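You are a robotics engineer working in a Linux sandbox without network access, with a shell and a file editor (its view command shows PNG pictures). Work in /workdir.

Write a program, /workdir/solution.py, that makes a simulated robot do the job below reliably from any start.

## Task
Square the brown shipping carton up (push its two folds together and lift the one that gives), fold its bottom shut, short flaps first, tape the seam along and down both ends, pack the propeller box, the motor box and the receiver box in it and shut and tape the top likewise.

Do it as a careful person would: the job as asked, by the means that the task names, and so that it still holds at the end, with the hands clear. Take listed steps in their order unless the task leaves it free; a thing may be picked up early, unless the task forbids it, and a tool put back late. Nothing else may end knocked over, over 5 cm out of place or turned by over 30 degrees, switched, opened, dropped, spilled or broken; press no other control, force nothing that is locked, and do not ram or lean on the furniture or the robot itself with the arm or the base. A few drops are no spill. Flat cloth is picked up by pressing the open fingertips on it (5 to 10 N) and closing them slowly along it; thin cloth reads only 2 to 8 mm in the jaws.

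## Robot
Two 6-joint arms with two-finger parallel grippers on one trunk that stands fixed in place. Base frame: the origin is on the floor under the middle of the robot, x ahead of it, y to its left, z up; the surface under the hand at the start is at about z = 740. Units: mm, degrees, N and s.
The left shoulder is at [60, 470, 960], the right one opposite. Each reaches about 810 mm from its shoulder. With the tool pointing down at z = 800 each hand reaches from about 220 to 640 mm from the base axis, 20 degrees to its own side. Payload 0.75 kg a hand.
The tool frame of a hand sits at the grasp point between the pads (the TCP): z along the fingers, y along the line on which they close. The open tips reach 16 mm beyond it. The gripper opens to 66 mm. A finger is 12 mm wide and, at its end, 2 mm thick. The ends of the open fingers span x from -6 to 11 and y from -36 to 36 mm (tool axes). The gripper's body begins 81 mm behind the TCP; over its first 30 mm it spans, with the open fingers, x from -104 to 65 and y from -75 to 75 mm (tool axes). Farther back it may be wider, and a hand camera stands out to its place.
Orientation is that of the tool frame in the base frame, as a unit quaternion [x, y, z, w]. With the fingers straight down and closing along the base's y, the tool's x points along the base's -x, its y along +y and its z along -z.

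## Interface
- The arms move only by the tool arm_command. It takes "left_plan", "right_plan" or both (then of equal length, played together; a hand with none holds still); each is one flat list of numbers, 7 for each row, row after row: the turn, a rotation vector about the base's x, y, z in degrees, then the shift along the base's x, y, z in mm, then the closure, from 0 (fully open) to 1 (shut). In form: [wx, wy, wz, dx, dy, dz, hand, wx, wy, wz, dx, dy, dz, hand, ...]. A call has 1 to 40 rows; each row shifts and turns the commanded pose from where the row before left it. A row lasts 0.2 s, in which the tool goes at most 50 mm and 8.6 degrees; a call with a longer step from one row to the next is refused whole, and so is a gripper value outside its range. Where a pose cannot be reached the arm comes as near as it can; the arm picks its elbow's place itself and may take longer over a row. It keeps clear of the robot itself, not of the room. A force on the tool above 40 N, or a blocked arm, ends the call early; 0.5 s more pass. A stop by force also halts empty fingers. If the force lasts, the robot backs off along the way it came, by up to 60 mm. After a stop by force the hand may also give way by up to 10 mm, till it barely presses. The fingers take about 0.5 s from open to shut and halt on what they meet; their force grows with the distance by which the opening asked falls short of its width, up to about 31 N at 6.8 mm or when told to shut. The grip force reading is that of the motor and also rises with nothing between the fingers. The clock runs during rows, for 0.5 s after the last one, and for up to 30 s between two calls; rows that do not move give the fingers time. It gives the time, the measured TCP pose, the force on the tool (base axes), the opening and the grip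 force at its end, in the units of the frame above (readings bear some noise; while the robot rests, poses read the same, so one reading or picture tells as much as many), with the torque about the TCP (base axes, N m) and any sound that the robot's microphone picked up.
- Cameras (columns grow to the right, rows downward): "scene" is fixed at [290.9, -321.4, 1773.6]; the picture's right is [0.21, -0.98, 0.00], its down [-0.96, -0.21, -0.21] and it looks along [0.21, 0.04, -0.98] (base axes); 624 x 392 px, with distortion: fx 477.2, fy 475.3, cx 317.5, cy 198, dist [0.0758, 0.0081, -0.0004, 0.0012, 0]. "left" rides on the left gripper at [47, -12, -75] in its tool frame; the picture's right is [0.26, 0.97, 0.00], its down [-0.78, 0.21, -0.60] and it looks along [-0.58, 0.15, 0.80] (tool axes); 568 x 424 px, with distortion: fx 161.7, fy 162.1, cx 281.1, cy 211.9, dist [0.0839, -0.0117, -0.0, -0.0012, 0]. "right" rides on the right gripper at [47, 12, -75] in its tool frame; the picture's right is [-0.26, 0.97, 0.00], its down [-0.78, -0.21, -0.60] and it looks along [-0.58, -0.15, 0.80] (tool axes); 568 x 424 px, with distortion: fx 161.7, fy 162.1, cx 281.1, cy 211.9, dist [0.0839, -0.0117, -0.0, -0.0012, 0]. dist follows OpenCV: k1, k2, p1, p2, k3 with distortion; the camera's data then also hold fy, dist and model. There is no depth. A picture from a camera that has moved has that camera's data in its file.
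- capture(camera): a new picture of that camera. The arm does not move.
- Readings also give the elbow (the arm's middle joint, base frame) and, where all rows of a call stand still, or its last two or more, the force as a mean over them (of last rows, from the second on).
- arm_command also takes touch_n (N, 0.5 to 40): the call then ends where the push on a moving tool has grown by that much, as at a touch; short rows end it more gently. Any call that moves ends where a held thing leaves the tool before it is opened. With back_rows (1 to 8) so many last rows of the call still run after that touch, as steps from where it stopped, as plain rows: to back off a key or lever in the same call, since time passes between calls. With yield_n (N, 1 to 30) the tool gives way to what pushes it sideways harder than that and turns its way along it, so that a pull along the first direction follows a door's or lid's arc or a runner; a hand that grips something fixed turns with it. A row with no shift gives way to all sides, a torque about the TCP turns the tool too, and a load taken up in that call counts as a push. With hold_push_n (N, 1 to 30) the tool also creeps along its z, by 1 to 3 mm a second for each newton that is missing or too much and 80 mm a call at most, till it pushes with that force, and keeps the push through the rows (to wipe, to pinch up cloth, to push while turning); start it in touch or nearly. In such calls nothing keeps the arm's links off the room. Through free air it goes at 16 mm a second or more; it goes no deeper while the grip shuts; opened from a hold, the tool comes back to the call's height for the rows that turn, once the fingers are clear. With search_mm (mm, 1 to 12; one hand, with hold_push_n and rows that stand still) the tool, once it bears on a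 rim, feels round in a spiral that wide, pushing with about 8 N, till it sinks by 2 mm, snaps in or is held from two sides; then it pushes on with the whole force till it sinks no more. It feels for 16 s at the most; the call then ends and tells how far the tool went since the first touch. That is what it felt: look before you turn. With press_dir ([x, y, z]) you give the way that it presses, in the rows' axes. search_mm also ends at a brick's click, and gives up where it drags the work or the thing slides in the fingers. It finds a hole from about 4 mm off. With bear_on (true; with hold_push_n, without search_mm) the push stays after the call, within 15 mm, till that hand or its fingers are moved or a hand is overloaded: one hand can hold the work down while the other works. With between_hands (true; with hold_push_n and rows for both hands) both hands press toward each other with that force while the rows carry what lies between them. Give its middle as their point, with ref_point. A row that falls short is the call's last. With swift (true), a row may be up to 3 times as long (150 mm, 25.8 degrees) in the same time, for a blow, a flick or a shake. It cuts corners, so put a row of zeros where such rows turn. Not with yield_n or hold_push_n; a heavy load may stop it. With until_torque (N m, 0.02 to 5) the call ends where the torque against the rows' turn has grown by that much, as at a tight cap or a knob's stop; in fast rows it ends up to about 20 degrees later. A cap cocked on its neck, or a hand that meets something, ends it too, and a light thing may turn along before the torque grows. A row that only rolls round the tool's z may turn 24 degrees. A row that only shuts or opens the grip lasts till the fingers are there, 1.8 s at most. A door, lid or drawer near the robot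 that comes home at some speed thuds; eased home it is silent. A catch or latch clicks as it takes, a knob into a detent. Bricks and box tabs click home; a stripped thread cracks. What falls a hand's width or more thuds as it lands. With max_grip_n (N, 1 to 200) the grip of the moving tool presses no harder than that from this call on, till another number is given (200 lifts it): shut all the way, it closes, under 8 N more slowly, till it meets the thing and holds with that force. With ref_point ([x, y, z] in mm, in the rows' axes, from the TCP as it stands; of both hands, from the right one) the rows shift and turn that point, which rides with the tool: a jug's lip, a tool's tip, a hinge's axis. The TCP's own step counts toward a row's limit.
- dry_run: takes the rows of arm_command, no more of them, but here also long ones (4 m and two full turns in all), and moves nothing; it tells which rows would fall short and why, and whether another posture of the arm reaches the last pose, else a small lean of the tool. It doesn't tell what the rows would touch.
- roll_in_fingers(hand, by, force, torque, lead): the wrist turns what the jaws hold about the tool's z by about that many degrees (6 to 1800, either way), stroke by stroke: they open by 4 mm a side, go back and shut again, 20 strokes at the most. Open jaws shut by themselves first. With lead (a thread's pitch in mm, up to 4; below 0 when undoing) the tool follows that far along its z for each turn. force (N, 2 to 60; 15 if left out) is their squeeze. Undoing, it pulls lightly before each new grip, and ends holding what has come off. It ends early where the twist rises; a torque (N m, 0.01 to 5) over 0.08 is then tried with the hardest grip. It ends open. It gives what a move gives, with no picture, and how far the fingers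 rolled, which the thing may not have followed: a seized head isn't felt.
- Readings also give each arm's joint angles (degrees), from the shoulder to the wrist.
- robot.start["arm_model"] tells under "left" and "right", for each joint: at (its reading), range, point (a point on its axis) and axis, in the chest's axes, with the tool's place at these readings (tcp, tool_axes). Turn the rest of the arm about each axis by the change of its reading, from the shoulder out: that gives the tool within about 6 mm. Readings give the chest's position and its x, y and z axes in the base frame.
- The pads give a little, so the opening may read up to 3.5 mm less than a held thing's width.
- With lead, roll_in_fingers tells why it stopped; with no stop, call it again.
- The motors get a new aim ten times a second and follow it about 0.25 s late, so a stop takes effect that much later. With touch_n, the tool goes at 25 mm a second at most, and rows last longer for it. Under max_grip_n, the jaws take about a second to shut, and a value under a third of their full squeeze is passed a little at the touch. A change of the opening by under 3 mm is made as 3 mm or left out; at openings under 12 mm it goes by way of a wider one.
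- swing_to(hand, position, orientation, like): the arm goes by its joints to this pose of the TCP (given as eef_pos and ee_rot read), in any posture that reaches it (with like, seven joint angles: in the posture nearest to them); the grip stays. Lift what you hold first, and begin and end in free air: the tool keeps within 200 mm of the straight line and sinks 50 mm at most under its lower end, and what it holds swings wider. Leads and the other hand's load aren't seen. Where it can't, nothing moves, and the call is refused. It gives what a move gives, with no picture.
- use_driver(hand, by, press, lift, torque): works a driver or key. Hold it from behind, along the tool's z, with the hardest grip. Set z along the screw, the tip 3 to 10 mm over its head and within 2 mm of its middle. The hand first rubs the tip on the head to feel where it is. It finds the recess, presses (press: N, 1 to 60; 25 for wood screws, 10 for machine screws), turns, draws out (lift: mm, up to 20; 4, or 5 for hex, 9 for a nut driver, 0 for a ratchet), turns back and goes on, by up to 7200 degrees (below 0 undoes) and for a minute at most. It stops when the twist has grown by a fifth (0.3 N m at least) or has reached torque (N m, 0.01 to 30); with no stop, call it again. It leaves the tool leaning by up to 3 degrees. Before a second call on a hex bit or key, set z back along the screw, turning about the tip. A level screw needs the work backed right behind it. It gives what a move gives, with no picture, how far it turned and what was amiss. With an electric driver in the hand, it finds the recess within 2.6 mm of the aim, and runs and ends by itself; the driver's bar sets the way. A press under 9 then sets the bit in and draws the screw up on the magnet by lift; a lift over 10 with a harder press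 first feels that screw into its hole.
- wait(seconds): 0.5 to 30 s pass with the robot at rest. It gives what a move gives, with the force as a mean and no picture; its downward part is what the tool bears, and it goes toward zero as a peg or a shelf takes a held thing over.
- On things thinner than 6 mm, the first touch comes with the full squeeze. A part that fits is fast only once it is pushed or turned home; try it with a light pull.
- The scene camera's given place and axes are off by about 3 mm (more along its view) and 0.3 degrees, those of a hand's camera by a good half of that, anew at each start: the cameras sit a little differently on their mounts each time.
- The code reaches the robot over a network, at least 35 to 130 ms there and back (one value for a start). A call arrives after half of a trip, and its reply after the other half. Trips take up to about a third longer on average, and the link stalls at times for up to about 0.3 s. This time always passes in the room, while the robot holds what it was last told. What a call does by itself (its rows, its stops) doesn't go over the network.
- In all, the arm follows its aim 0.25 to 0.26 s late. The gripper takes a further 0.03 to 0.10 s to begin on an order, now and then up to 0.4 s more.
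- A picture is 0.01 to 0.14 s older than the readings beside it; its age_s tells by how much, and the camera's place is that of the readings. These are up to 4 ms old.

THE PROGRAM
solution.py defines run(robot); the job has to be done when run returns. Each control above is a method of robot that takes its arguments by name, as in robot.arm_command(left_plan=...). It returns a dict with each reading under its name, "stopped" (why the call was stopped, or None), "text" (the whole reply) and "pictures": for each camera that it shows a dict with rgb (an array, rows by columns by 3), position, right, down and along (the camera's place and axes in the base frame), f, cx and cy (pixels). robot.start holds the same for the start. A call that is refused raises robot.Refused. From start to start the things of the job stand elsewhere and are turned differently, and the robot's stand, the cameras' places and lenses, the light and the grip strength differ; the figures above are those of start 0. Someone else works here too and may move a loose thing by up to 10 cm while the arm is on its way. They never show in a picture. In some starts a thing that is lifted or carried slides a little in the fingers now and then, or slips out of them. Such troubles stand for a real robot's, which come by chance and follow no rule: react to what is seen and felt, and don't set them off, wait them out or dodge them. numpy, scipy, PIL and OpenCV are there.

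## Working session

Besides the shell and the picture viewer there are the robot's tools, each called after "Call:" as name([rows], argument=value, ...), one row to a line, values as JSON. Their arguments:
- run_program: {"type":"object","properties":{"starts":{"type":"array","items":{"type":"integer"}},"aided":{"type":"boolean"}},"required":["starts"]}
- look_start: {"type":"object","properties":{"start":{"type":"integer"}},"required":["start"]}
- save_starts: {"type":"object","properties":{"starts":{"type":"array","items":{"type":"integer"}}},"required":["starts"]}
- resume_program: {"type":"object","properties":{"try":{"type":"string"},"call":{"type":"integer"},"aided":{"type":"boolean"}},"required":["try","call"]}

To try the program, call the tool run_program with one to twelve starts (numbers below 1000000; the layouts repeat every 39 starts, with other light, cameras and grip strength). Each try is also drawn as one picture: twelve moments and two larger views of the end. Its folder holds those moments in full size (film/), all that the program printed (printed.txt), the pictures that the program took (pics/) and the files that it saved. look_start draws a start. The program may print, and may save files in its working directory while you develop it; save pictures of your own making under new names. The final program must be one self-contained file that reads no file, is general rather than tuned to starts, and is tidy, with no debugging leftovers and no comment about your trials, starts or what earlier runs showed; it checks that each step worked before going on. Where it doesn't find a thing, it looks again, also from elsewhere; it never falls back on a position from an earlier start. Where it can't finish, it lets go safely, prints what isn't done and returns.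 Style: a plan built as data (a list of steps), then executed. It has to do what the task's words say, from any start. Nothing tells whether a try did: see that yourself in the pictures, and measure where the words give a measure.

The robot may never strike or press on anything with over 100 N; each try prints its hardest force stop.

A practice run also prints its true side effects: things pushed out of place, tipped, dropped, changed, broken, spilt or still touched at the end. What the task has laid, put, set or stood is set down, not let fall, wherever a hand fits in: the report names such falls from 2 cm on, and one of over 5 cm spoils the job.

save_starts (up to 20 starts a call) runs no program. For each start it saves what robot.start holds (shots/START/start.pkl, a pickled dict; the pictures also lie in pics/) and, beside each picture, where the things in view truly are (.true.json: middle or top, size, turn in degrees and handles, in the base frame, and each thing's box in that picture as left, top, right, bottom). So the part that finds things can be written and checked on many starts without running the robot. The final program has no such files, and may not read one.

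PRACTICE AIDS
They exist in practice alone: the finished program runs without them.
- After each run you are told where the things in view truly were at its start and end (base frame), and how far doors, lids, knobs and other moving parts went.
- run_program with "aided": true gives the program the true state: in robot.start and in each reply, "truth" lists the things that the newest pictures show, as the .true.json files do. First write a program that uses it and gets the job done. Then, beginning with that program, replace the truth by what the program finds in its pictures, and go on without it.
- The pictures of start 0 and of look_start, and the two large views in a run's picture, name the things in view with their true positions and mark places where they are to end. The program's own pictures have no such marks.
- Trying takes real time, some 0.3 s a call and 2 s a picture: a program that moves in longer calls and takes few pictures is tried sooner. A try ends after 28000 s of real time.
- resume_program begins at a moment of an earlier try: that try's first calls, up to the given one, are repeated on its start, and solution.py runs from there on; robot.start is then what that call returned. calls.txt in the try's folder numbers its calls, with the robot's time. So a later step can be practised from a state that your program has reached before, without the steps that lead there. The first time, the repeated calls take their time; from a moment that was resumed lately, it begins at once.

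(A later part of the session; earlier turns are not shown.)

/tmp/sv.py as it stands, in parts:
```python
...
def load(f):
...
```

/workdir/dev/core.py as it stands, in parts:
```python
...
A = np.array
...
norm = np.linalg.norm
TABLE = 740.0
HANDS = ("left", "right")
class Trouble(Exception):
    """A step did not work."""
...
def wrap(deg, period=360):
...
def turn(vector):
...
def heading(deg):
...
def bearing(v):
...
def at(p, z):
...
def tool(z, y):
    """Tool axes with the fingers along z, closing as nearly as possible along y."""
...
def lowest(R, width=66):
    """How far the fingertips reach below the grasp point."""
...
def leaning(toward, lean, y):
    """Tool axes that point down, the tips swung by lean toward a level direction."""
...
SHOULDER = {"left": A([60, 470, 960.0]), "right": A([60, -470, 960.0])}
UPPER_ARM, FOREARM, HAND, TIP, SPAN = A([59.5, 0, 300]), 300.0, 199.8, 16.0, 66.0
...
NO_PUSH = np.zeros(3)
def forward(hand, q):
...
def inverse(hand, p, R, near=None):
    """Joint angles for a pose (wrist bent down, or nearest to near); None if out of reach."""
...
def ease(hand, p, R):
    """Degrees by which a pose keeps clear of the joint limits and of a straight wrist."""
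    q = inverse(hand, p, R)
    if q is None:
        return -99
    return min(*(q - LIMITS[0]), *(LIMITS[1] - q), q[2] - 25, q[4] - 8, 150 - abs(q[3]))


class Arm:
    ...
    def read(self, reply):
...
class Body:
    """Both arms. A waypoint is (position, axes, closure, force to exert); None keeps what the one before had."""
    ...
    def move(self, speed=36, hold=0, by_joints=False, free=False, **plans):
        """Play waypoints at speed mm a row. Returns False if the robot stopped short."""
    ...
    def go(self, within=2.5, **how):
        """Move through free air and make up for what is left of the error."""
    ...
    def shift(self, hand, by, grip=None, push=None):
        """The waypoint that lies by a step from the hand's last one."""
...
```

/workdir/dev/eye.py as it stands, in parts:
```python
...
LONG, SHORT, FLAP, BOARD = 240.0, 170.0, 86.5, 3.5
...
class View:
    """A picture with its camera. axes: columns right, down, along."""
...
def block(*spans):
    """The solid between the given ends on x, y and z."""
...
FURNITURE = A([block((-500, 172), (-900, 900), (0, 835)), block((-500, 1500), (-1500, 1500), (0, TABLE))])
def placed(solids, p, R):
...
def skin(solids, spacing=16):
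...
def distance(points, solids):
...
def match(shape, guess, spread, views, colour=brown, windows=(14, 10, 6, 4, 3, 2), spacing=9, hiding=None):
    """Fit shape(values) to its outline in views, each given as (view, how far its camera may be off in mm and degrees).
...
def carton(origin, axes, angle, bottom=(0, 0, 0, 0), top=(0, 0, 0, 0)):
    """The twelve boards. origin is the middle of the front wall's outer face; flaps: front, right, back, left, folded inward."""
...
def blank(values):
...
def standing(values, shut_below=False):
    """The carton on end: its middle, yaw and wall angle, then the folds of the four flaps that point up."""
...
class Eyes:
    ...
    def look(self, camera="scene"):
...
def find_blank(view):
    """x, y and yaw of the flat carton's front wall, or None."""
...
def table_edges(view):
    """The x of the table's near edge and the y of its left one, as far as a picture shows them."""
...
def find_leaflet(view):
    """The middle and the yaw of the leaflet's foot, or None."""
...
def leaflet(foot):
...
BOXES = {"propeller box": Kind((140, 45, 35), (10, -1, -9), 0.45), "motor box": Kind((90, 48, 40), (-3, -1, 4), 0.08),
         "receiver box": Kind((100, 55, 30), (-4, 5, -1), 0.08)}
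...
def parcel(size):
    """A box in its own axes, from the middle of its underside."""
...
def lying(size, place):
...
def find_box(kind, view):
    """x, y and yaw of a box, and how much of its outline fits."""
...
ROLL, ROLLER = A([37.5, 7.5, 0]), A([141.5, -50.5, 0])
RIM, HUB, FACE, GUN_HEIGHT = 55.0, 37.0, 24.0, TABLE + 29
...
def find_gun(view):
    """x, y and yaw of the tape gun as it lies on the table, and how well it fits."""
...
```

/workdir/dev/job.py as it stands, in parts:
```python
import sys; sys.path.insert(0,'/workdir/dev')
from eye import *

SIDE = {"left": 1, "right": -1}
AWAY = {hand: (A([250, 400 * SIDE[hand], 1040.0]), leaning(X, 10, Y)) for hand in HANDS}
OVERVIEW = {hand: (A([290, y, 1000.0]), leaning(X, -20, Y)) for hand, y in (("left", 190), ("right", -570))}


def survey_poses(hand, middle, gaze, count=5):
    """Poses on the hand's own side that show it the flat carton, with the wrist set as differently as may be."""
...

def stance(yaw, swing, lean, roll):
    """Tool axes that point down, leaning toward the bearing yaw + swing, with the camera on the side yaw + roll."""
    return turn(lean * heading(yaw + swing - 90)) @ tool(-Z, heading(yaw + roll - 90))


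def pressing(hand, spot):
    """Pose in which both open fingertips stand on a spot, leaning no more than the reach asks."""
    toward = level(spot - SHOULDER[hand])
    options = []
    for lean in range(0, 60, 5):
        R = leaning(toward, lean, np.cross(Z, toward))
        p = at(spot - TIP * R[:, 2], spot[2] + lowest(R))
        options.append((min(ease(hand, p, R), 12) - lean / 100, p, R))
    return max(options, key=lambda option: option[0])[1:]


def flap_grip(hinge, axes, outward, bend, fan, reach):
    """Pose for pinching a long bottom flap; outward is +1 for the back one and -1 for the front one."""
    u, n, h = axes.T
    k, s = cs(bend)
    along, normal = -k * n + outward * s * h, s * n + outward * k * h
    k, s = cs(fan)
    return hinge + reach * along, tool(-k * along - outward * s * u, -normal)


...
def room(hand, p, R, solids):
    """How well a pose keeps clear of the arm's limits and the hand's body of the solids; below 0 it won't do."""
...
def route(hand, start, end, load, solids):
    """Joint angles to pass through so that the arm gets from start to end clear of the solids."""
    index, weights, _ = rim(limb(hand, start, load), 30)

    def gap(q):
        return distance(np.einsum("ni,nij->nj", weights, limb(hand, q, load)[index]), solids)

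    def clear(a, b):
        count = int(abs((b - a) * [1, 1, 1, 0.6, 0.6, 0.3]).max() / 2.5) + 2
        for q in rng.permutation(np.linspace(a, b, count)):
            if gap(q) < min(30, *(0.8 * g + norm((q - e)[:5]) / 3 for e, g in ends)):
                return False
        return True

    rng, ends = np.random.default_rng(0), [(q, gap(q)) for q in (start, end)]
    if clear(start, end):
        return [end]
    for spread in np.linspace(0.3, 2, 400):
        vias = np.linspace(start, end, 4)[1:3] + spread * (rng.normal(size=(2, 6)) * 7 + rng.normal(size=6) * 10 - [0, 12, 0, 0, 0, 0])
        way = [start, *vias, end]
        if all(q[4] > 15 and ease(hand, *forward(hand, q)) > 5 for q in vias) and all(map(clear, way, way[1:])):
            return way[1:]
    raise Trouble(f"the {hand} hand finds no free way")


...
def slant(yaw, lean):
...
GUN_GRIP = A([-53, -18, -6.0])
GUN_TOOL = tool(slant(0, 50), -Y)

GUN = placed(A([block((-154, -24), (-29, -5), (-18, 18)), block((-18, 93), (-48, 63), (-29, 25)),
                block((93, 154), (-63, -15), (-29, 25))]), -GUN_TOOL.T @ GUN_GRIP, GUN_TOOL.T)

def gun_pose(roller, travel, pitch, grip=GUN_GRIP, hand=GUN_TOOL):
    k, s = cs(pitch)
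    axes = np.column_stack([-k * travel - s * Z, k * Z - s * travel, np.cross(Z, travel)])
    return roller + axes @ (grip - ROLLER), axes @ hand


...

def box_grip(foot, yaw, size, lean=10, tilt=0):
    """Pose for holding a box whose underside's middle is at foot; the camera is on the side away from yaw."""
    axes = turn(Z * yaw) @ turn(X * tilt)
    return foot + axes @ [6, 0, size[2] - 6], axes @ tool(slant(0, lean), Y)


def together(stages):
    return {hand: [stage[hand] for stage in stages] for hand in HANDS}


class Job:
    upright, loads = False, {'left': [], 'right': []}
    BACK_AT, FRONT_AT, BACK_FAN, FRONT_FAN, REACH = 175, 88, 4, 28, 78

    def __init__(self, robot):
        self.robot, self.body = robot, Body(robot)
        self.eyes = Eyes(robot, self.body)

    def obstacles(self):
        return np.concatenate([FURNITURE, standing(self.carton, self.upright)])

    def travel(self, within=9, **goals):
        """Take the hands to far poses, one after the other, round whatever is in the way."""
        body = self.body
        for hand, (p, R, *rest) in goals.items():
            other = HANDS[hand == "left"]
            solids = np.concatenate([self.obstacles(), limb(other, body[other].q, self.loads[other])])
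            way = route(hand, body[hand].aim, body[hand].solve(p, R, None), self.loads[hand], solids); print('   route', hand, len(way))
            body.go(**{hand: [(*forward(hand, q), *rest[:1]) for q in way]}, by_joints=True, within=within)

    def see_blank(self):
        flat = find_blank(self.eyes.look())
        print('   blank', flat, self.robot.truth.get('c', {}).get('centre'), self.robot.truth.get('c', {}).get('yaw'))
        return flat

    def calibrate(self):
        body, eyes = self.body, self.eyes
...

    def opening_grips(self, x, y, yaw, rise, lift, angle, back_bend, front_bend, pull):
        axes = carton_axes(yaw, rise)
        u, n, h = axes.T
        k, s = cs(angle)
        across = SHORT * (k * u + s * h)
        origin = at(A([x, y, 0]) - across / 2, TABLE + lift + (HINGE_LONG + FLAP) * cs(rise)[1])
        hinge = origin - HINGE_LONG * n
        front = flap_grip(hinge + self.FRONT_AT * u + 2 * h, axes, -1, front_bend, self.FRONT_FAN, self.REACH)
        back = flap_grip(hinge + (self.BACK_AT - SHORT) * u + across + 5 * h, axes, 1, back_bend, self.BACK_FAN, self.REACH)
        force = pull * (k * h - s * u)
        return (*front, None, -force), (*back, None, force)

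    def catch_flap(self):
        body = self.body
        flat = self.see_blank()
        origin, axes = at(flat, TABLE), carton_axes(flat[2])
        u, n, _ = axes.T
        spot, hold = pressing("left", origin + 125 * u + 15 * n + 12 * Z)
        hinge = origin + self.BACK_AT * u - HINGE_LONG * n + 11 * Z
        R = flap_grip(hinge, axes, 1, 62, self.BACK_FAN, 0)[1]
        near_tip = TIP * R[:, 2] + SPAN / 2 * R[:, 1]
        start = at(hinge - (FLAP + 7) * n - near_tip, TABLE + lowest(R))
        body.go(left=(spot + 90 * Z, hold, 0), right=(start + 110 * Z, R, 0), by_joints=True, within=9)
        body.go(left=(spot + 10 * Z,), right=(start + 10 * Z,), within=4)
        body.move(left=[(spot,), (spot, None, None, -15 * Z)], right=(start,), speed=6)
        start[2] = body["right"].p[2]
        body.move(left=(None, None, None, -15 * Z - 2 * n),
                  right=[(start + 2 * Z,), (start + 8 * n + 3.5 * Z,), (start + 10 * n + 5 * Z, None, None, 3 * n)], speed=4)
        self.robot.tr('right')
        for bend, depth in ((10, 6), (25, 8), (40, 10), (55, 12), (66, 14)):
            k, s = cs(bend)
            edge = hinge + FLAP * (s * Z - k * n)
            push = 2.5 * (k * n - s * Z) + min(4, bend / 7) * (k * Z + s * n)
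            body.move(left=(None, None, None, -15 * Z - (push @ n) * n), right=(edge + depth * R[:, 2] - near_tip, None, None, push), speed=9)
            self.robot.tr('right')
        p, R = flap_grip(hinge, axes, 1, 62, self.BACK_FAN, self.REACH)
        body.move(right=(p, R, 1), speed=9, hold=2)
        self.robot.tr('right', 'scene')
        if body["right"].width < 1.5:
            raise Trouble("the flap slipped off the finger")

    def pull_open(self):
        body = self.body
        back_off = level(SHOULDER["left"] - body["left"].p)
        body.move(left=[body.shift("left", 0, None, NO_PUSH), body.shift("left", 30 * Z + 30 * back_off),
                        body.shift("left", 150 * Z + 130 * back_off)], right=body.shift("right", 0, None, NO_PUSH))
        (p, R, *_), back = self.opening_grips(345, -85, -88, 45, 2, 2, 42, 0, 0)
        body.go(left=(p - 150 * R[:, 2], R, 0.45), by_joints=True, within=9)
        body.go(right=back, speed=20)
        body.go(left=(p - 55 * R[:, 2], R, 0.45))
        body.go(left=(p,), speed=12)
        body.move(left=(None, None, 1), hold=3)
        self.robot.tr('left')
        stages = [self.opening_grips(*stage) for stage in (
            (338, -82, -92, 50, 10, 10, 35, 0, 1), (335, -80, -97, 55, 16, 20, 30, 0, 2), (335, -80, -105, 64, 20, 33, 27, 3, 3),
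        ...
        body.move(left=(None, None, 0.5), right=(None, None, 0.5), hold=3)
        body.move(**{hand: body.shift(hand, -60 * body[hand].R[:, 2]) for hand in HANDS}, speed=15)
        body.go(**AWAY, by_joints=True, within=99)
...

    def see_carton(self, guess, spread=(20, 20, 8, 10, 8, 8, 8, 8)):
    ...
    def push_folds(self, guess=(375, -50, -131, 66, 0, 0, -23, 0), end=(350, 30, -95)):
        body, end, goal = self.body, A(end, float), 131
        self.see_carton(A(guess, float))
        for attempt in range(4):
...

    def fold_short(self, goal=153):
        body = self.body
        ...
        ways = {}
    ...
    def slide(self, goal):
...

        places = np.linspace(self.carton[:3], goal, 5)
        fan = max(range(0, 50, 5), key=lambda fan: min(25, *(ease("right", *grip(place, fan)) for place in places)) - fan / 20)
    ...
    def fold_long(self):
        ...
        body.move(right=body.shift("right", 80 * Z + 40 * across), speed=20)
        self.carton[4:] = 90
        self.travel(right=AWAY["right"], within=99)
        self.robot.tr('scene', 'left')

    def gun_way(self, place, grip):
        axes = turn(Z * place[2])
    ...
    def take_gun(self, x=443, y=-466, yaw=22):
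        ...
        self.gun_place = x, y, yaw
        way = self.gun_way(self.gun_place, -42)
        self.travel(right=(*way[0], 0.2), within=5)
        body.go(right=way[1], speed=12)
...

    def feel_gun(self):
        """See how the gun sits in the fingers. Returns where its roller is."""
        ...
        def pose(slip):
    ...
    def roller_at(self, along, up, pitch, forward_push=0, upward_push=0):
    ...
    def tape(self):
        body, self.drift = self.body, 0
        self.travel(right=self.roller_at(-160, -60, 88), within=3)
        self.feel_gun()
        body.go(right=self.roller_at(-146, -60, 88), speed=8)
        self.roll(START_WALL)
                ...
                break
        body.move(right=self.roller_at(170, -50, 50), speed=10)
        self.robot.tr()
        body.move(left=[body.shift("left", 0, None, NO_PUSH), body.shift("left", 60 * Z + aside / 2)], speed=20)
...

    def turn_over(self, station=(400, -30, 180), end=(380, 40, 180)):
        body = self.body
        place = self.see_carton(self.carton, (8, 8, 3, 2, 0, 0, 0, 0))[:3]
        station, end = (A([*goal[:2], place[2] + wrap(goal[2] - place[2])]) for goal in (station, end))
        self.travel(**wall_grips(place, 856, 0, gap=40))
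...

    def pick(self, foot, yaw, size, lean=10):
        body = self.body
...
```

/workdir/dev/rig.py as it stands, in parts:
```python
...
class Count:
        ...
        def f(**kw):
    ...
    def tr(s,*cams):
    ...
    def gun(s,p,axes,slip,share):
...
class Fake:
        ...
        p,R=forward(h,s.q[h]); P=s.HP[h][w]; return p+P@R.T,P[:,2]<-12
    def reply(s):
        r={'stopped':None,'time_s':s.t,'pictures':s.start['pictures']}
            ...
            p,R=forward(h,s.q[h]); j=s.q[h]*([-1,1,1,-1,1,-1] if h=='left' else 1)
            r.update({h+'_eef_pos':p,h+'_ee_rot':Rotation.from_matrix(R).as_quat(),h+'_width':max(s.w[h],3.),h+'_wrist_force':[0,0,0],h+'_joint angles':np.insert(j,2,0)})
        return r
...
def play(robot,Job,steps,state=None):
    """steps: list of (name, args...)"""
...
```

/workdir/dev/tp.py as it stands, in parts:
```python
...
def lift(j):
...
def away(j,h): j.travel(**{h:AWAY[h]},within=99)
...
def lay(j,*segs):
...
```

```bash
cd /workdir; python3 - <<'E'
s=open('dev/core.py').read()
s=s.replace('q[2] - 25, q[4] - 8, 150 - abs(q[3]))','q[2] - 40, 168 - q[2], q[4] - 8, 160 - abs(q[3]))')
open('dev/core.py','w').write(s)

s=open('dev/job.py').read()
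def rep(a,b,new):
    global s
    i=s.index(a); j=s.index(b,i); s=s[:i]+new+s[j:]
s=s.replace('A([250, 400 * SIDE[hand], 1040.0])','A([240, 440 * SIDE[hand], 1050.0])')
rep('def pressing(hand, spot):','def flap_grip','''def pressing(spot, yaw, lean, width=SPAN):
    """Pose in which both fingertips stand on a spot, leaning toward a bearing."""
    R = leaning(heading(yaw), lean, heading(yaw + 90))
    return at(spot - TIP * R[:, 2], spot[2] + lowest(R, width)), R, 1 - width / SPAN


def reaching(hand, spot, width=SPAN):
    """The pose for pressing on a spot that leans away from the shoulder no more than the reach asks."""
    poses = [pressing(spot, bearing(spot - SHOULDER[hand]), lean, width) for lean in range(0, 65, 5)]
    return max(poses, key=lambda pose: min(ease(hand, *pose[:2]), 12))


''')
rep('def stance(','def pressing','')
rep('GUN = placed(','def gun_pose','''GUN = A([block((-154, -24), (-29, -5), (-18, 18)), block((-18, 93), (-48, 63), (-29, 25)), block((93, 154), (-63, -15), (-29, 25))])


def gun_way(place, spin):
    """Over the gun, at its handle, and up with it; the hand is turned by spin about the handle."""
    p, axes = at(place, GUN_HEIGHT - 7) + turn(Z * place[2]) @ [GUN_GRIP[0] + 1, -17, 0], turn(Z * (place[2] + spin))
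    return [(p + axes @ [ahead, 0, up], axes @ tool(slant(0, lean), -Y)) for ahead, up, lean in (
        (-20, 90, 35), (0, 0, 35), (5, 50, 35), (20, 100, 42), (60, 200, 54))]


def easy_gun_way(place):
    """The way to the gun with the least spin that keeps the forearm's roll within its range."""
    for spin in range(0, 27, 3):
        way = gun_way(place, spin)
        if all(ease("right", *pose) > 5 and inverse("right", *pose)[3] > 0 for pose in way):
            return way
    raise Trouble("the tape gun lies where the right hand cannot take it")


''')
rep('def box_grip(','def together','''def box_grip(foot, yaw, size, lean, tilt=0):
    """Pose for holding a box whose underside's middle is at foot; the camera is on the side away from yaw."""
    axes = turn(Z * yaw) @ turn(X * tilt)
    return foot + axes @ [min(lean, 20), 0, size[2] - 8], axes @ tool(slant(0, lean), Y)


def apart(a, b, period=360):
    """How far two places differ, a degree counting as 2 mm."""
    return math.hypot(*(a[:2] - b[:2]), 2 * wrap(a[2] - b[2], period))


''')
rep('class Job:','    def travel','''class Job:
    BACK_AT, FRONT_AT, BACK_FAN, FRONT_FAN, REACH = 175, 88, 4, 28, 78

    def __init__(self, robot):
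        self.robot, self.body = robot, Body(robot)
        self.eyes = Eyes(robot, self.body)
        self.flat = self.carton = self.gun = self.leaflet = None
        self.boxes, self.loads, self.upright, self.ahead = {}, {hand: [] for hand in HANDS}, False, 0

    def obstacles(self, but=None):
        parts = [FURNITURE, blank(self.flat) if self.carton is None else standing(self.carton, self.upright)]
        parts += [lying(BOXES[name].size, place) for name, place in self.boxes.items() if name != but]
        if self.leaflet is not None:
            parts.append(leaflet(self.leaflet))
        if self.gun is not None and not self.loads["right"]:
            parts.append(placed(GUN, at(self.gun, GUN_HEIGHT), turn(Z * self.gun[2])))
        return np.concatenate(parts)

''')
rep('    def see_blank','    def opening_grips','''    def views(self, hand, *places):
        """Pictures to search in, each taken only if the ones before didn't do: from where the hand is, then from elsewhere."""
        yield self.eyes.look(hand)
        for place in (None, *places):
            self.travel(**{hand: AWAY[hand] if place is None else lookout(*place)}, within=99)
            yield self.eyes.look("scene" if place is None else hand)

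    def see_blank(self):
        self.flat = find_blank(self.eyes.look())
        print('   blank', self.flat, self.robot.truth.get('c', {}).get('centre'), self.robot.truth.get('c', {}).get('yaw'))  #D
        if self.flat is None:
            raise Trouble("the flat carton is not in sight")
        return self.flat

    def see_box(self, name, views=None):
        for view in views or self.views("left", (290, 190), (330, 20), (420, 200), (300, 330)):
            place, share = find_box(BOXES[name], view)
            print('   box', name, place, round(share, 2), [self.robot.truth.get(name, {}).get(k) for k in ('centre', 'yaw')])  #D
            if share > 0.5:
                self.boxes[name] = place
                return place
        raise Trouble(f"the {name} is not in sight")

    def see_gun(self, views=None):
        for view in views or self.views("right", (290, -570), (330, -400), (330, -700)):
            place, share = find_gun(view)
            print('   gun', place, round(share, 2), [self.robot.truth.get('red tape gun', {}).get(k) for k in ('centre', 'yaw')])  #D
            if share > 0.4:
                self.gun = place
                return place
        raise Trouble("the tape gun is not in sight")

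    def calibrate(self):
        body, eyes = self.body, self.eyes
        body.go(**AWAY, by_joints=True, within=99)
        flat, scene = self.see_blank(), eyes.look()
        middle = at(flat, TABLE) + SHORT / 2 * heading(flat[2])
        shots = {hand: [] for hand in HANDS}
        for left, right in zip(*(survey_poses(hand, middle, eyes.mounts[hand][1][:, 2]) for hand in HANDS)):
            body.go(left=left, right=right, by_joints=True, within=99)
            for hand in HANDS:
                shots[hand].append((eyes.look(hand), body[hand].q))
        eyes.calibrate(scene, shots, flat)

    def survey(self):
        body, eyes = self.body, self.eyes
        body.go(left=lookout(290, 190), right=lookout(290, -570), by_joints=True, within=99)
        left, right = eyes.look("left"), eyes.look("right")
        body.go(**AWAY, by_joints=True, within=99)
        scene = eyes.look()
        near, side = np.transpose([table_edges(view) for view in (scene, left, right)])
        self.edges, self.leaflet = (np.median(near), min(side[:2])), find_leaflet(scene)
        self.ahead = np.clip(self.edges[0] - 260, 0, 40)
        print('   edges', near, side, 'leaflet', self.leaflet)  #D
        self.see_blank()
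        self.see_gun(chain([right, scene], self.views("right", (330, -400), (330, -700))))
        for name in BOXES:
            self.see_box(name, chain([scene, left], self.views("left", (330, 20), (420, 200), (300, 330))))

    # ------------------------------------------------------------ boxes

    def draw_near(self, name):
        """Drag a box that is too far off to be gripped, with the fingertips pressed on its top."""
        body, size, place = self.body, BOXES[name].size, self.boxes[name]
        spot = at(place, TABLE + size[2])
        p, R, grip = reaching("left", spot, 20)
        self.travel(left=(p + 60 * Z, R, 0), within=5)
        if apart(place, self.see_box(name), 180) > 20:
            return
        place, others = self.boxes[name], skin(self.obstacles(name)[2:])
        goals = [A([*(SHOULDER["left"] + radius * heading(yaw))[:2], place[2]]) for radius in (560, 520, 480) for yaw in range(-70, -15, 3)]
        goal = min(goals, key=lambda goal: apart(goal, place) + 20 * max(0, 15 - min(
            distance(others, lying(size, between)) for between in np.linspace(place, goal, 6)[1:])))
        p, R, grip = reaching("left", at(place, spot[2]), 20)
        body.go(left=(p + 10 * Z, R, grip), speed=15)
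        body.move(left=[(p,), (p, None, None, -8 * Z)], speed=5)
        body.move(left=body.shift("left", goal - place), speed=12)
        body.move(left=[body.shift("left", 0, None, NO_PUSH), body.shift("left", 60 * Z, 0)], speed=15)
        self.boxes[name] = goal
        self.see_box(name)

    def pick(self, name, leans):
        """Take a box up with the left hand. Returns how far the hand leans."""
        body, size = self.body, BOXES[name].size
        for _ in range(6):
            place, solids = self.boxes[name], self.obstacles(name)
            worth, flip, lean = max((min(room("left", *box_grip(at(place, TABLE), place[2] + flip, size, lean), solids), 16)
                                     - abs(lean - leans[0]) / 10, flip, lean) for flip in (0, 180) for lean in leans)
            if worth < 4:
                self.draw_near(name)
                continue
            p, R = box_grip(at(place, TABLE), place[2] + flip, size, lean)
            self.travel(left=(p + 70 * Z, R, 0), within=5)
            seen = self.see_box(name)
            if apart(place, seen, 180) < 20 and norm(body["left"].p - p) < 90:
                break
        else:
            raise Trouble(f"the left hand finds no grip on the {name}")
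        foot, yaw = at(seen, TABLE), place[2] + flip + wrap(seen[2] - place[2], 180)
        p, R = box_grip(foot, yaw, size, lean)
        body.go(left=(p + 30 * Z, R), speed=18, within=2)
        body.go(left=(p,), speed=10, within=99)
        if body["left"].p[2] > p[2] + 9:
            raise Trouble(f"the fingers came down on the {name}")
        body.move(left=(None, None, 1), hold=2)
        if body["left"].width < min(size) - 6:
            raise Trouble(f"the fingers missed the {name}")
        self.loads["left"] = [placed(parcel(size), R.T @ (foot - p), R.T @ turn(Z * yaw))]
        del self.boxes[name]
        body.move(left=(p + 70 * Z,), speed=18)
        return lean

    def park(self, name):
        """Set a box down at the table's left end, clear of the work."""
        body, size = self.body, BOXES[name].size
        lean = self.pick(name, (10, 0, 20, 30))
        (near, side), others = self.edges, skin(self.obstacles()[2:])
        row = min(side - 40, 290)
        places = [A([x, y, 0]) for x in np.arange(max(near + 10, 235) + size[0] / 2, 640, 6) for y in np.arange(row, side - 39, 10)]
        for place in sorted(places, key=lambda place: place[0] + 4 * place[1]):
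            poses = [box_grip(at(place, TABLE + 2), 0, size, way) for way in (lean, 20)]
            if distance(others, lying(np.add(size, (24, 50, 0)), place)) > 2 and min(ease("left", *pose) for pose in poses) > 6:
                break
        else:
            raise Trouble(f"there is no room for the {name}")
        p, R = poses[0]
        self.travel(left=(p + 65 * Z, R), within=5)
        body.go(left=(p + 12 * Z,), speed=16, within=4)
        body.move(left=(p - 2 * Z,), speed=5)
        body.move(left=(None, None, 0), hold=2)
        self.boxes[name], self.loads["left"] = place, []
        body.move(left=(p + 70 * Z,), speed=20)

    def clear_table(self):
        for name in sorted(self.boxes, key=lambda name: norm(at(self.boxes[name], 960) - SHOULDER["left"])):
            self.park(name)
        self.travel(left=AWAY["left"], within=99)

    def pack(self, name, side):
        """Set a box down across the carton, toward one end or in the middle."""
        body, size = self.body, BOXES[name].size
        lean = self.pick(name, (20, 15, 10))
        x, y, yaw = self.carton[:3]
        way = [box_grip(A([x, y, TABLE + z]) + side * along * heading(yaw), yaw + 90, size, lean, -side * tilt) for along, z, tilt in (
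            (10, 205, 0), (30, 110, 12), (52, 50, 22), (66, 9 + abs(side) * size[1] / 5.4, 22))]
        self.travel(left=way[0], within=4)
        body.go(left=way[1:3], speed=16)
        body.move(left=way[3], speed=6)
        body.move(left=(None, None, 0), hold=2)
        self.loads["left"] = []
        body.move(left=way[2::-1], speed=18)
        self.robot.tr('left'); print('   ', self.robot.truth.get(name))  #D

    # ------------------------------------------------------------ squaring up

    def place_blank(self):
        """Drag the flat carton to where both hands reach it."""
        body, goal = self.body, A([431 + self.ahead, 35, -88])
        for _ in range(4):
            if apart(self.see_blank(), goal) < 14:
                return
            places, solids = np.linspace(self.flat, goal, 5), self.obstacles()
            ways = [[pressing(at(place, TABLE + 12) + turn(Z * place[2]) @ [100, 25, 0], place[2] + swing, lean) for place in places]
                    for lean in (10, 0, 20, 30) for swing in (90, 110, 130, 70, 50)]
            way = max(ways, key=lambda way: min(20, *(room("right", p, R, solids) for p, R, _ in way)))
            p, R, grip = way[0]
            self.travel(right=(p + 60 * Z, R, grip))
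            body.go(right=(p + 10 * Z,), speed=18, within=4)
            body.move(right=[(p,), (p, None, None, -18 * Z)], speed=5)
            body.move(right=way[1:], speed=14)
            body.move(right=[body.shift("right", 0, None, NO_PUSH), body.shift("right", 60 * Z)], speed=20)
            self.flat = goal
            self.travel(right=AWAY["right"], within=99)
        raise Trouble("the flat carton does not follow the fingers")

''')
s=s.replace('spot, hold = pressing("left", origin + 125 * u + 15 * n + 12 * Z)','spot, hold, _ = reaching("left", origin + 125 * u + 15 * n + 12 * Z)')
s=s.replace('right=(start,), speed=6)','right=[(start,), (start, None, None, -3 * Z)], speed=6)').replace('right=[(start + 2 * Z,), (start + 8','right=[(start + 2 * Z, None, None, NO_PUSH), (start + 8')
s=s.replace('origin = at(A([x, y, 0]) - across / 2','origin = at(A([x + self.ahead, y, 0]) - across / 2')
s=s.replace('''        body, end, goal = self.body, A(end, float), 131
        self.see_carton(A(guess, float))''','''        body, end, goal = self.body, end + self.ahead * X, 131
        self.see_carton(guess + self.ahead * np.eye(8)[0])''')
s=s.replace('''        places = np.linspace(self.carton[:3], goal, 5)''','''        goal = A([goal[0] + self.ahead, goal[1], self.carton[2] + wrap(goal[2] - self.carton[2])])
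        places = np.linspace(self.carton[:3], goal, 5)''')
s=s.replace('''station=(400, -30, 180), end=(380, 40, 180)''','''station=(400, -30, 180), end=(380, 0, 180)''').replace('(A([*goal[:2], place[2] + wrap(goal[2] - place[2])]) for goal','(A([goal[0] + self.ahead, goal[1], place[2] + wrap(goal[2] - place[2])]) for goal')
rep('    def gun_way(','    def feel_gun','''    def take_gun(self):
        body, arm = self.body, self.body["right"]
        for _ in range(4):
            place = self.gun
            over = easy_gun_way(place)[0]
            self.travel(right=(*over, 0), within=5)
            if apart(place, self.see_gun()) < 20 and norm(arm.p - over[0]) < 20:
                break
        self.gun_way = way = easy_gun_way(self.gun)
        body.go(right=way[0], speed=12)
        body.go(right=way[1], speed=12)
        body.move(right=(None, None, 1), hold=4)
        if not 17 < arm.width < 30:
            raise Trouble("the fingers missed the gun's handle")
        arm.weight, arm.point = (-GUN_TOOL.T @ GUN_GRIP, 6 * Z), GUN_TOOL.T @ (ROLLER - GUN_GRIP)
        self.loads["right"], self.slip = [placed(GUN, -GUN_TOOL.T @ GUN_GRIP, GUN_TOOL.T)], np.zeros(6)
        body.move(right=way[2:], speed=9)
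        self.feel_gun()

''')
s=s.replace('''        way = self.gun_way(self.gun_place, -42)
        self.travel(right=way[-1])''','''        way = self.gun_way
        self.travel(right=way[-1])''')
s=s[:s.index('    def pick(self, foot')].rstrip()+'\n'
s=s.replace('''OVERVIEW = {hand: (A([290, y, 1000.0]), leaning(X, -20, Y)) for hand, y in (("left", 190), ("right", -570))}
''','''

def lookout(x, y):
    """A pose from which a hand's camera looks down on the table."""
    return A([x, y, 1000.0]), leaning(X, -20, Y), 0
''').replace('from eye import *','from eye import *\nfrom itertools import chain')
s=s.replace('''        self.carton[4:] = 90
        self.travel(right=AWAY["right"], within=99)
''','''        self.carton[4:] = 90
        self.travel(right=AWAY["right"], within=99)
        self.top[:2] = self.see_carton(self.carton, (8, 8, 3, 2, 0, 0, 0, 0))[:2]
''')
s=s.replace('def fold_short(self, goal=153)','def fold_short(self, goal=160)')
open('dev/job.py','w').write(s)
E
cat > solution.py <<'E'
import sys; sys.path.insert(0,'/workdir/dev')
from tp import *
S,T=(355,30,-131),(370,-100,160)
def up(j): lift(j); away(j,'left')
steps=['calibrate','survey','clear_table','place_blank','catch_flap','pull_open','push_folds','fold_short',('slide',T),'fold_long','take_gun','tape','return_gun',(away,'left'),
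 'turn_over','spread_flaps',('pack','propeller box',1),('pack','motor box',-1),('pack','receiver box',0),(away,'left'),('slide',S),'fold_short',('slide',T),'fold_long','take_gun','tape','return_gun',(away,'left'),(ends,1,-1)]
def run(robot):
    play(robot,Job,steps)
E
cat > /tmp/f.py <<'E'
"""offline run on a layout with perfect sight: f.py start [ahead]"""
import sys; sys.path.insert(0,'/workdir'); sys.path.insert(0,'/workdir/dev')
from rig import *; from job import *
import solution, lay, job, eye
n=int(sys.argv[1]); T=lay.load(n); F=Fake(n); V=View(F.start['pictures']['scene'])
pl=lambda k:A([*T[k]['centre'][:2],T[k]['yaw']],float)
def blank_(s):
    if s.flat is None: s.flat=pl('c') if 'c' in T else find_blank(V)
    return s.flat
Job.see_blank=blank_
def sb(s,name,v=None): return s.boxes.setdefault(name,pl(name))
Job.see_box=sb
def sg(s,v=None):
    if s.gun is None: s.gun=pl('red tape gun') if 'red tape gun' in T else A([460,-560,10.])
    return s.gun
Job.see_gun=sg
def sc(s,g,*a,**k): s.carton=A(g,float); return s.carton
Job.see_carton=sc
Eyes.calibrate=lambda *a:None
match.share=1
job.match_gun=lambda v,p,x,*a:(x,1)
job.table_edges=lambda v:eye.table_edges(V)
play(F,Job,solution.steps[:int(sys.argv[2])] if sys.argv[2:] else solution.steps)
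E
sed -i "s/h+'_width':max(s.w\[h\],3.)/h+'_width':max(s.w[h],3. if not s.fat() else s.fat())/" dev/rig.py
python3 - <<'E'
s=open('/workdir/dev/rig.py').read()
s=s.replace("    def reply(s):","    def fat(s):\n        names=[f.name for f in traceback.extract_stack()]; return 45. if 'pick' in names or 'park' in names or 'pack' in names else 23. if {'take_gun','tape','return_gun'}&set(names) else 0\n    def reply(s):")
open('/workdir/dev/rig.py','w').write(s)
E
time python3 /tmp/f.py 31 > /tmp/f31.txt; grep -v "^\[" /tmp/f31.txt | awk '/^==/||/route/||/hh/{print} !/^==|route|hh/{print}' | cut -c1-130 | grep -v "route.* 1$" | awk '/hh/{ if ($2<40 || $4<15 || $6<15) print; next} {print}' | head -120
```

```text
== calibrate
== survey
   edges [248. 248. 248.] [400. 400. 400.] leaflet [ 682. -208.  -93.]
== clear_table
== place_blank
        hh 475 plat 174 tab 11 thing 999 r[46 52 70 -1 52  4] q6>43
== catch_flap
        hh 27 plat 62 tab 121 thing 999 l[-55  48  63   0  30   0] q6>29 r[ 62  10 118 -36  39  -5] q6>39
        hh 25 plat 23 tab 29 thing 999 l[-55  56  63   0  21   0] q6>21 r[ 62  25 121 -56  27  19] q6>26
        hh 26 plat 22 tab -5 thing 999 l[-55  59  65   0  21   0] q6>20 r[ 62  27 121 -59  26  22] q6>25
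        hh 28 plat 23 tab -6 thing 999 l[-56  59  65   0  21   0] q6>21 r[ 60  27 120 -58  26  19] q6>25
        hh 31 plat 39 tab -6 thing 999 l[-56  59  65   0  21   0] q6>21 r[ 60  24 120 -54  27  14] q6>27
        hh 34 plat 42 tab -7 thing 999 l[-57  59  65   0  21   0] q6>21 r[ 59  21 118 -48  29   7] q6>28
        hh 28 plat 54 tab -7 thing 999 l[-57  59  65   0  21   0] q6>21 r[ 57  20 116 -44  31   0] q6>30
        hh 22 plat 69 tab -7 thing 999 l[-57  59  65   0  21   0] q6>21 r[ 55  20 113 -40  32  -6] q6>31
        hh 22 plat 89 tab -7 thing 999 l[-57  59  65   0  21   0] q6>21 r[ 53  20 111 -37  33 -11] q6>33
        hh 29 plat 66 tab -7 thing 999 r[ 56  21 116 -45  30   1] q6>30
== pull_open
        hh 11 plat 58 tab 2 thing 999 l[-54  19 101  -1  20   2] q6>16 r[ 58  21 116 -44  30   1] q6>30
        hh 30 plat 58 tab 83 thing 999 l[-94  12  96  55  55 -21] q6>24
== push_folds
== fold_short
   route left 3
   route right 3
== slide (370, -100, 160)
   fan 25
== fold_long
        hh 34 plat 100 tab 182 thing 999 l[-51  31  73 -49  59  79] q6>59 r[ 49   4 114  10  46  63] q6>45
        hh 16 plat 100 tab 180 thing 999 l[-53  37  73 -55  53  86] q6>53 r[ 49   4 114  10  46  63] q6>46
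        hh 18 plat 99 tab 173 thing 999 l[-53  38  74 -54  53  86] q6>53 r[ 49   3 113  10  46  63] q6>46
        hh 39 plat 99 tab 173 thing 999 r[ 46  -9 111   9  60  63] q6>49
== take_gun
      ro [-445  345   65] slip [0 0 0 0 0 0] 1.00
== tape
   route right 3
      ro [-161   -1  -58] slip [0 0 0 0 0 0] 1.00
      ro [-103  -14  -60] slip [0 0 0 0 0 0] 1.00
      ro [-104   -6  -40] slip [0 0 0 0 0 0] 1.00
      ro [-104   -2  -23] slip [0 0 0 0 0 0] 1.00
      ro [-111    2  -10] slip [0 0 0 0 0 0] 1.00
      ro [-124    7    5] slip [0 0 0 0 0 0] 1.00
      ro [-114    5   15] slip [0 0 0 0 0 0] 1.00
      ro [-96   5  -2] slip [0 0 0 0 0 0] 1.00
      ro [-74   5 -15] slip [0 0 0 0 0 0] 1.00
      ro [-93   2   4] slip [0 0 0 0 0 0] 1.00
        hh 36 plat 101 tab 173 thing 999 l[-44  37  76 -54  59  92] q6>53
      ro [-60   1 -16] slip [0 0 0 0 0 0] 1.00
      ro [-32   1 -16] slip [0 0 0 0 0 0] 1.00
      ro [  2   2 -15] slip [0 0 0 0 0 0] 1.00
      ro [ 36   1 -14] slip [0 0 0 0 0 0] 1.00
      ro [ 70   1 -13] slip [0 0 0 0 0 0] 1.00
      ro [103   1 -12] slip [0 0 0 0 0 0] 1.00
      ro [125  -1  -9] slip [0 0 0 0 0 0] 1.00
      ro [135  -6   3] slip [0 0 0 0 0 0] 1.00
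      ro [136  -5  -0] slip [0 0 0 0 0 0] 1.00
      ro [112   0  -6] slip [0 0 0 0 0 0] 1.00
      ro [105   1 -25] slip [0 0 0 0 0 0] 1.00
      ro [105   1 -50] slip [0 0 0 0 0 0] 1.00
      ro [ 98  -3 -45] slip [0 0 0 0 0 0] 1.00
      ro [ 96  -0 -47] slip [0 0 0 0 0 0] 1.00
      ro [104   1 -52] slip [0 0 0 0 0 0] 1.00
== return_gun
   route right 3
    None
== away left
== turn_over
   route right 3
== spread_flaps
        hh 35 plat 152 tab 232 thing 999 r[ 44  20  85  24  57 -55] q6>57
        hh 35 plat 139 tab 187 thing 999 l[-44  23  90 -26  50  59] q6>50 r[ 44  23  90  26  50 -59] q6>50
== pack propeller box 1
   route left 3
    {'name': 'propeller box', 'centre': [431.0, 207.0, 757.0], 'size': [140.0, 45.0, 35.0], 'yaw': -108.0, 'tilt': 0, 'foot_top_z'
== pack motor box -1
   route left 3
   route left 3
    {'name': 'motor box', 'centre': [327.0, 258.0, 760.0], 'size': [90.0, 48.0, 40.0], 'yaw': 94.0, 'tilt': 0, 'foot_top_z': [740.
== pack receiver box 0
   route left 3
   route left 3
    {'name': 'receiver box', 'centre': [642.0, 177.0, 755.0], 'size': [100.0, 55.0, 30.0], 'yaw': 137.0, 'tilt': 0, 'foot_top_z': 
== away left
== slide (355, 30, -131)
   fan 15
== fold_short
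== slide (370, -100, 160)
   fan 10
== fold_long
   route right 3
        hh 35 plat 66 tab 96 thing 999 l[-51  37  80 -56  51  92] q6>51 r[ 49  14 120  14  30  57] q6>30
        hh 18 plat 66 tab 95 thing 999 l[-53  44  77 -64  47  99] q6>47 r[ 49  14 121  14  30  57] q6>30
        hh 19 plat 69 tab 88 thing 999 l[-53  45  78 -63  47  99] q6>47 r[ 49  13 120  14  30  57] q6>30
        hh 39 plat 78 tab 88 thing 999 r[ 46  -3 122  11  44  59] q6>33
== take_gun
      ro [-445  345  151] slip [0 0 0 0 0 0] 1.00
== tape
   route right 3
      ro [-161   -1  -58] slip [0 0 0 0 0 0] 1.00
      ro [-103  -12  -62] slip [0 0 0 0 0 0] 1.00
      ro [-104   -5  -42] slip [0 0 0 0 0 0] 1.00
      ro [-105   -2  -25] slip [0 0 0 0 0 0] 1.00
      ro [-112    2  -11] slip [0 0 0 0 0 0] 1.00
      ro [-124    6    5] slip [0 0 0 0 0 0] 1.00
      ro [-114    4   15] slip [0 0 0 0 0 0] 1.00
      ro [-97   7  -2] slip [0 0 0 0 0 0] 1.00
      ro [-75   8 -14] slip [0 0 0 0 0 0] 1.00
      ro [-92  -1   4] slip [0 0 0 0 0 0] 1.00
        hh 34 plat 84 tab 87 thing 999 l[-44  44  80 -61  53 104] q6>47
      ro [-62   3 -14] slip [0 0 0 0 0 0] 1.00
      ro [-34   2 -13] slip [0 0 0 0 0 0] 1.00
      ro [ -0   1 -12] slip [0 0 0 0 0 0] 1.00
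      ro [ 34   1 -11] slip [0 0 0 0 0 0] 1.00
      ro [ 68   1 -10] slip [0 0 0 0 0 0] 1.00
      ro [100   0  -9] slip [0 0 0 0 0 0] 1.00
      ro [123  -1  -7] slip [0 0 0 0 0 0] 1.00
      ro [134  -7   3] slip [0 0 0 0 0 0] 1.00
      ro [136  -5  -1] slip [0 0 0 0 0 0] 1.00
      ro [113   1  -8] slip [0 0 0 0 0 0] 1.00
      ro [105   2 -28] slip [0 0 0 0 0 0] 1.00
      ro [105   2 -53] slip [0 0 0 0 0 0] 1.00
real	0m11.893s
user	0m11.810s
sys	0m0.180s
```

```bash
cd /workdir; cat > /tmp/all.sh <<'E'
seq 0 38 | xargs -P2 -I{} sh -c "python3 /tmp/f.py {} $1 > /tmp/f{}.txt 2>&1"
for s in $(seq 0 38); do awk -v s=$s '/^==/{st=$2} /hh /{ if($2<hh||!n){hh=$2;hs=st}; if($4<pl||!n){pl=$4;ps=st}; n++} /Trouble|Error/{e=$0; es=st} /^\[/{t=$2} END{print s, "hh",hh,hs,"plat",pl,ps,t,es,e}' /tmp/f$s.txt; done | cut -c1-170
E
time bash /tmp/all.sh
```

```text
0 hh 197 calibrate plat 68 calibrate 74s] clear_table core.Trouble: the left wrist would whip round near [441.  75. 788.]
1 hh 11 pull_open plat 22 catch_flap 717s]  
2 hh 11 pull_open plat 22 place_blank 707s]  
3 hh 6 pull_open plat 56 calibrate 143s] pull_open core.Trouble: the right hand cannot reach [ 491. -162. 1058.]
4 hh 11 pull_open plat 22 catch_flap 719s]  
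5 hh 11 pull_open plat 22 catch_flap 710s]  
6 hh 11 pull_open plat 22 catch_flap 709s]  
7 hh 11 pull_open plat 22 catch_flap 703s]  
8 hh 11 pull_open plat 22 catch_flap 704s]  
9 hh 11 pull_open plat 6 return_gun 648s] return_gun core.Trouble: the right hand finds no free way
10 hh 11 pull_open plat 22 catch_flap 706s]  
11 hh 11 pull_open plat 22 catch_flap 712s]  
12 hh 11 pull_open plat 22 catch_flap 717s]  
13 hh 11 pull_open plat 22 catch_flap 716s]  
14 hh 11 pull_open plat -27 return_gun 713s]  
15 hh 11 pull_open plat 22 catch_flap 703s]  
16 hh 6 pull_open plat 58 catch_flap 150s] pull_open core.Trouble: the right hand cannot reach [ 491. -162. 1058.]
17 hh 6 pull_open plat 58 catch_flap 127s] pull_open core.Trouble: the right hand cannot reach [ 491. -162. 1058.]
18 hh 11 pull_open plat 22 catch_flap 717s]  
19 hh 11 pull_open plat 22 catch_flap 728s]  
20 hh 11 pull_open plat 22 catch_flap 706s]  
21 hh 11 pull_open plat 22 catch_flap 716s]  
22 hh 11 pull_open plat 7 clear_table 617s] tape core.Trouble: the right hand finds no free way
23 hh 11 pull_open plat 22 catch_flap 714s]  
24 hh 11 pull_open plat 22 catch_flap 711s]  
25 hh 11 pull_open plat 22 catch_flap 695s]  
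26 hh 11 pull_open plat 22 catch_flap 701s]  
27 hh 11 pull_open plat 22 catch_flap 719s]  
28 hh 11 pull_open plat 22 catch_flap 717s]  
29 hh 11 pull_open plat 22 catch_flap 722s]  
30 hh 11 pull_open plat 22 catch_flap 717s]  
31 hh 11 pull_open plat 22 catch_flap 701s]  
32 hh 11 pull_open plat 22 catch_flap 696s]  
33 hh 11 pull_open plat 22 catch_flap 704s]  
34 hh 11 pull_open plat 22 catch_flap 643s] return_gun core.Trouble: the right hand finds no free way
35 hh 11 pull_open plat 22 catch_flap 714s]  
36 hh 7 pull_open plat 25 tape 713s]  
37 hh 11 pull_open plat 22 catch_flap 713s]  
38 hh 216 calibrate plat 64 clear_table 81s] clear_table core.Trouble: the left wrist would whip round near [461.  96. 788.]
real	3m40.384s
user	7m10.800s
sys	0m6.172s
```

```bash
cd /workdir; python3 - <<'E'
s=open('dev/job.py').read()
def rep(a,b,new):
    global s
    i=s.index(a); j=s.index(b,i); s=s[:i]+new+s[j:]
def sub(a,b):
    global s
    assert s.count(a)==1,(a,s.count(a)); s=s.replace(a,b)
rep('def reaching(','def flap_grip','''def reaching(hand, spot, width=SPAN, yaw=None):
    """The pose for pressing on a spot that leans away from the shoulder no more than the reach asks."""
    yaw = bearing(spot - SHOULDER[hand]) if yaw is None else yaw
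    return max((pressing(spot, yaw, lean, width) for lean in range(0, 65, 5)), key=lambda pose: min(ease(hand, *pose[:2]), 12))


''')
sub('''        p, R, grip = reaching("left", at(place, spot[2]), 20)
        body.go(left=(p + 10 * Z, R, grip), speed=15)''','''        way = [reaching("left", at(between, spot[2]), 20, bearing(spot - SHOULDER["left"])) for between in np.linspace(place, goal, 5)]
        p, R, grip = way[0]
        body.go(left=(p + 10 * Z, R, grip), speed=15)''')
sub('body.move(left=body.shift("left", goal - place), speed=12)','body.move(left=way[1:], speed=12)')
sub('A([x + self.ahead, y, 0]) - across','A([x + self.ahead / 2, y, 0]) - across')
sub('guess + self.ahead * np.eye(8)[0]','guess + self.ahead / 2 * np.eye(8)[0]')
sub('body.shift(hand, -60 * body[hand].R[:, 2]) for hand in HANDS}, speed=15)','body.shift(hand, -45 * body[hand].R[:, 2]) for hand in HANDS}, speed=15)')
sub('''    def clear(a, b):''','''    def clear(a, b, need=30):''')
sub('if gap(q) < min(30, *(','if gap(q) < min(need, *(')
rep('    for spread in np.linspace(0.3, 2, 400):','    raise Trouble(f"the {hand} hand finds no free','''    for need, spread in product((30, 12), np.linspace(0.3, 2.5, 300)):
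        vias = np.linspace(start, end, 4)[1:3] + spread * (rng.normal(size=(2, 6)) * 7 + rng.normal(size=6) * 10 - [0, 12, 0, 0, 0, 0])
        way = [start, *vias, end]
        if all(q[4] > 15 and ease(hand, *forward(hand, q)) > 0 for q in vias) and all(clear(a, b, need) for a, b in zip(way, way[1:])):
            return way[1:]
''')
sub('import chain','import chain, product')
sub('''        self.travel(right=self.roller_at(-160, -60, 88), within=3)
        self.feel_gun()
''','''        across = heading(self.carton[2] + 90)
        p, R, *_ = self.roller_at(-160, -60, 88)
        self.travel(right=(p + 130 * across + 40 * Z, R))
        body.go(right=(p,), speed=20, within=3)
        self.feel_gun()
''')
sub('''        body.move(right=self.roller_at(170, -50, 50), speed=10)
''','''        p, R, *_ = self.roller_at(160, 50, 50)
        body.move(right=[self.roller_at(160, -45, 55), (p, R), (p + 130 * across + 20 * Z,)], speed=14)
''')
sub('''            parts.append(leaflet(self.leaflet))''','''            parts.append(leaflet(self.leaflet))''')
open('dev/job.py','w').write(s)
E
sed -i 's/^seq 0 38/echo ${S:-$(seq 0 38)} | tr " " "\\n"/; s/for s in $(seq 0 38)/for s in ${S:-$(seq 0 38)}/' /tmp/all.sh; time S="0 38 3 9 14 34 5 31" bash /tmp/all.sh; for s in 9 14 34 31 5; do awk '/^==/{st=$2} /route/&&st~/gun|tape/{printf "%s:%s ",st,$3}' /tmp/f$s.txt; echo; done
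```

```text
0 hh 7 pull_open plat 25 tape 729s]  
38 hh 11 pull_open plat 22 catch_flap 735s]  
3 hh 6 pull_open plat 56 calibrate 192s] fold_short core.Trouble: the left hand cannot reach [ 487.  146. 1043.]
9 hh 11 pull_open plat 6 return_gun 709s]  
14 hh 11 pull_open plat -27 return_gun 721s]  
34 hh 11 pull_open plat 22 catch_flap 700s]  
5 hh 11 pull_open plat 22 catch_flap 716s]  
31 hh 11 pull_open plat 22 catch_flap 709s]  
take_gun:1 tape:3 return_gun:3 return_gun:1 take_gun:1 tape:3 return_gun:3 return_gun:1 
take_gun:1 tape:1 return_gun:3 return_gun:1 take_gun:1 tape:1 return_gun:3 return_gun:1 
take_gun:1 tape:3 return_gun:3 return_gun:1 take_gun:1 tape:3 return_gun:3 return_gun:1 
take_gun:1 tape:3 return_gun:3 return_gun:1 take_gun:1 tape:3 return_gun:3 return_gun:1 
take_gun:1 tape:3 return_gun:3 return_gun:1 take_gun:1 tape:3 return_gun:3 return_gun:1 
real	0m50.834s
user	1m29.594s
sys	0m1.160s
```

```bash
cd /workdir; awk '/^== return_gun/{f=1} /^== away/{f=0} f' /tmp/f14.txt | head -12 | cut -c1-150; awk '/^== fold_short/{f=1} f' /tmp/f3.txt | head -22 | cut -c1-170;  awk '/^== fold_short/{f=1} f' /tmp/f31.txt | head -12 | cut -c1-170
```

```text
== return_gun
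   route right 3
        hh 211 plat 127 tab 222 thing 999 r[-45  -9 131  60  55  63] q6>54
        hh 534 plat 100 tab 195 thing 999 r[-56  -6 134  71  52  67] q6>52
[190 353s]  R p[366 -660 961] e[1 1 -1] r[1 0 0] F[0 0 0] w23
        hh 573 plat -25 tab 23 thing 999 r[-59  23 141  85  33  30] q6>33
[191 358s]  R p[304 -667 761] e[-2 4 -1] r[1 0 1] F[0 0 0] w23
        hh 602 plat -27 tab 19 thing 999 r[-59  24 141  85  32  30] q6>32
[192 360s]  R p[302 -665 757] e[-4 7 -5] r[1 1 1] F[0 0 0] w53
        hh 595 plat -23 tab 32 thing 999 r[-63   3 141  56  41  61] q6>33
[193 362s]  R p[282 -670 846] e[-4 5 -6] r[1 1 1] F[0 0 0] w53
   route right 1
== fold_short
~~~~~~~~~~~^^^^^^^^^
  File "/workdir/dev/job.py", line 504, in fold_short
    self.travel(**{hand: (way[0][0] + 40 * Z, way[0][1], way[0][2]) for hand, way in ways.items()})
    ~~~~~~~~~~~^^^^^^^^^^^^^^^^^^^^^^^^^^^^^^^^^^^^^^^^^^^^^^^^^^^^^^^^^^^^^^^^^^^^^^^^^^^^^^^^^^^^
  File "/workdir/dev/job.py", line 196, in travel
    way = route(hand, body[hand].aim, body[hand].solve(p, R, None), self.loads[hand], solids); print('   route', hand, len(way))
                                      ~~~~~~~~~~~~~~~~^^^^^^^^^^^^
  File "/workdir/dev/core.py", line 159, in solve
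    raise Trouble(f"the {self.hand} hand cannot reach {p.round()}")
core.Trouble: the left hand cannot reach [ 487.  146. 1043.]

== fold_short
   route left 1
        hh 504 plat 225 tab 309 thing 999 l[-30  35  45 -25 103 -85] q6>86
[99 188s]  L p[451 146 1043] e[0 0 0] r[0 0 0] F[0 0 0] w66
   route right 1
        hh 224 plat 217 tab 309 thing 999 r[66 -1 98 -8 60 18] q6>59
[100 191s]  R p[257 -85 1046] e[0 0 0] r[0 0 0] F[0 0 0] w66
        hh 224 plat 177 tab 269 thing 999 l[-30  34  55 -25  95 -82] q6>95 r[ 66   0 104  -8  52  20] q6>52
[101 192s]  L p[451 146 1003] e[0 0 0] r[0 0 0] F[0 0 0] w66 R p[257 -85 1006] e[0 0 0] r[0 0 0] F[0 0 0] w66
        hh 42 plat 72 tab 160 thing 999 l[-44  35  71  -1  74 -95] q6>74 r[62 30 80  0 69 12] q6>47
        hh 42 plat 72 tab 160 thing 999 l[-44  35  71  -1  74 -95] q6>74 r[62 30 80  0 69 12] q6>69
[103 203s]  L p[426 115 889] e[12 13 -2] r[1 0 1] F[0 0 0] w66 R p[290 -42 888] e[-5 -2 -4] r[-1 1 0] F[0 0 0] w66
```

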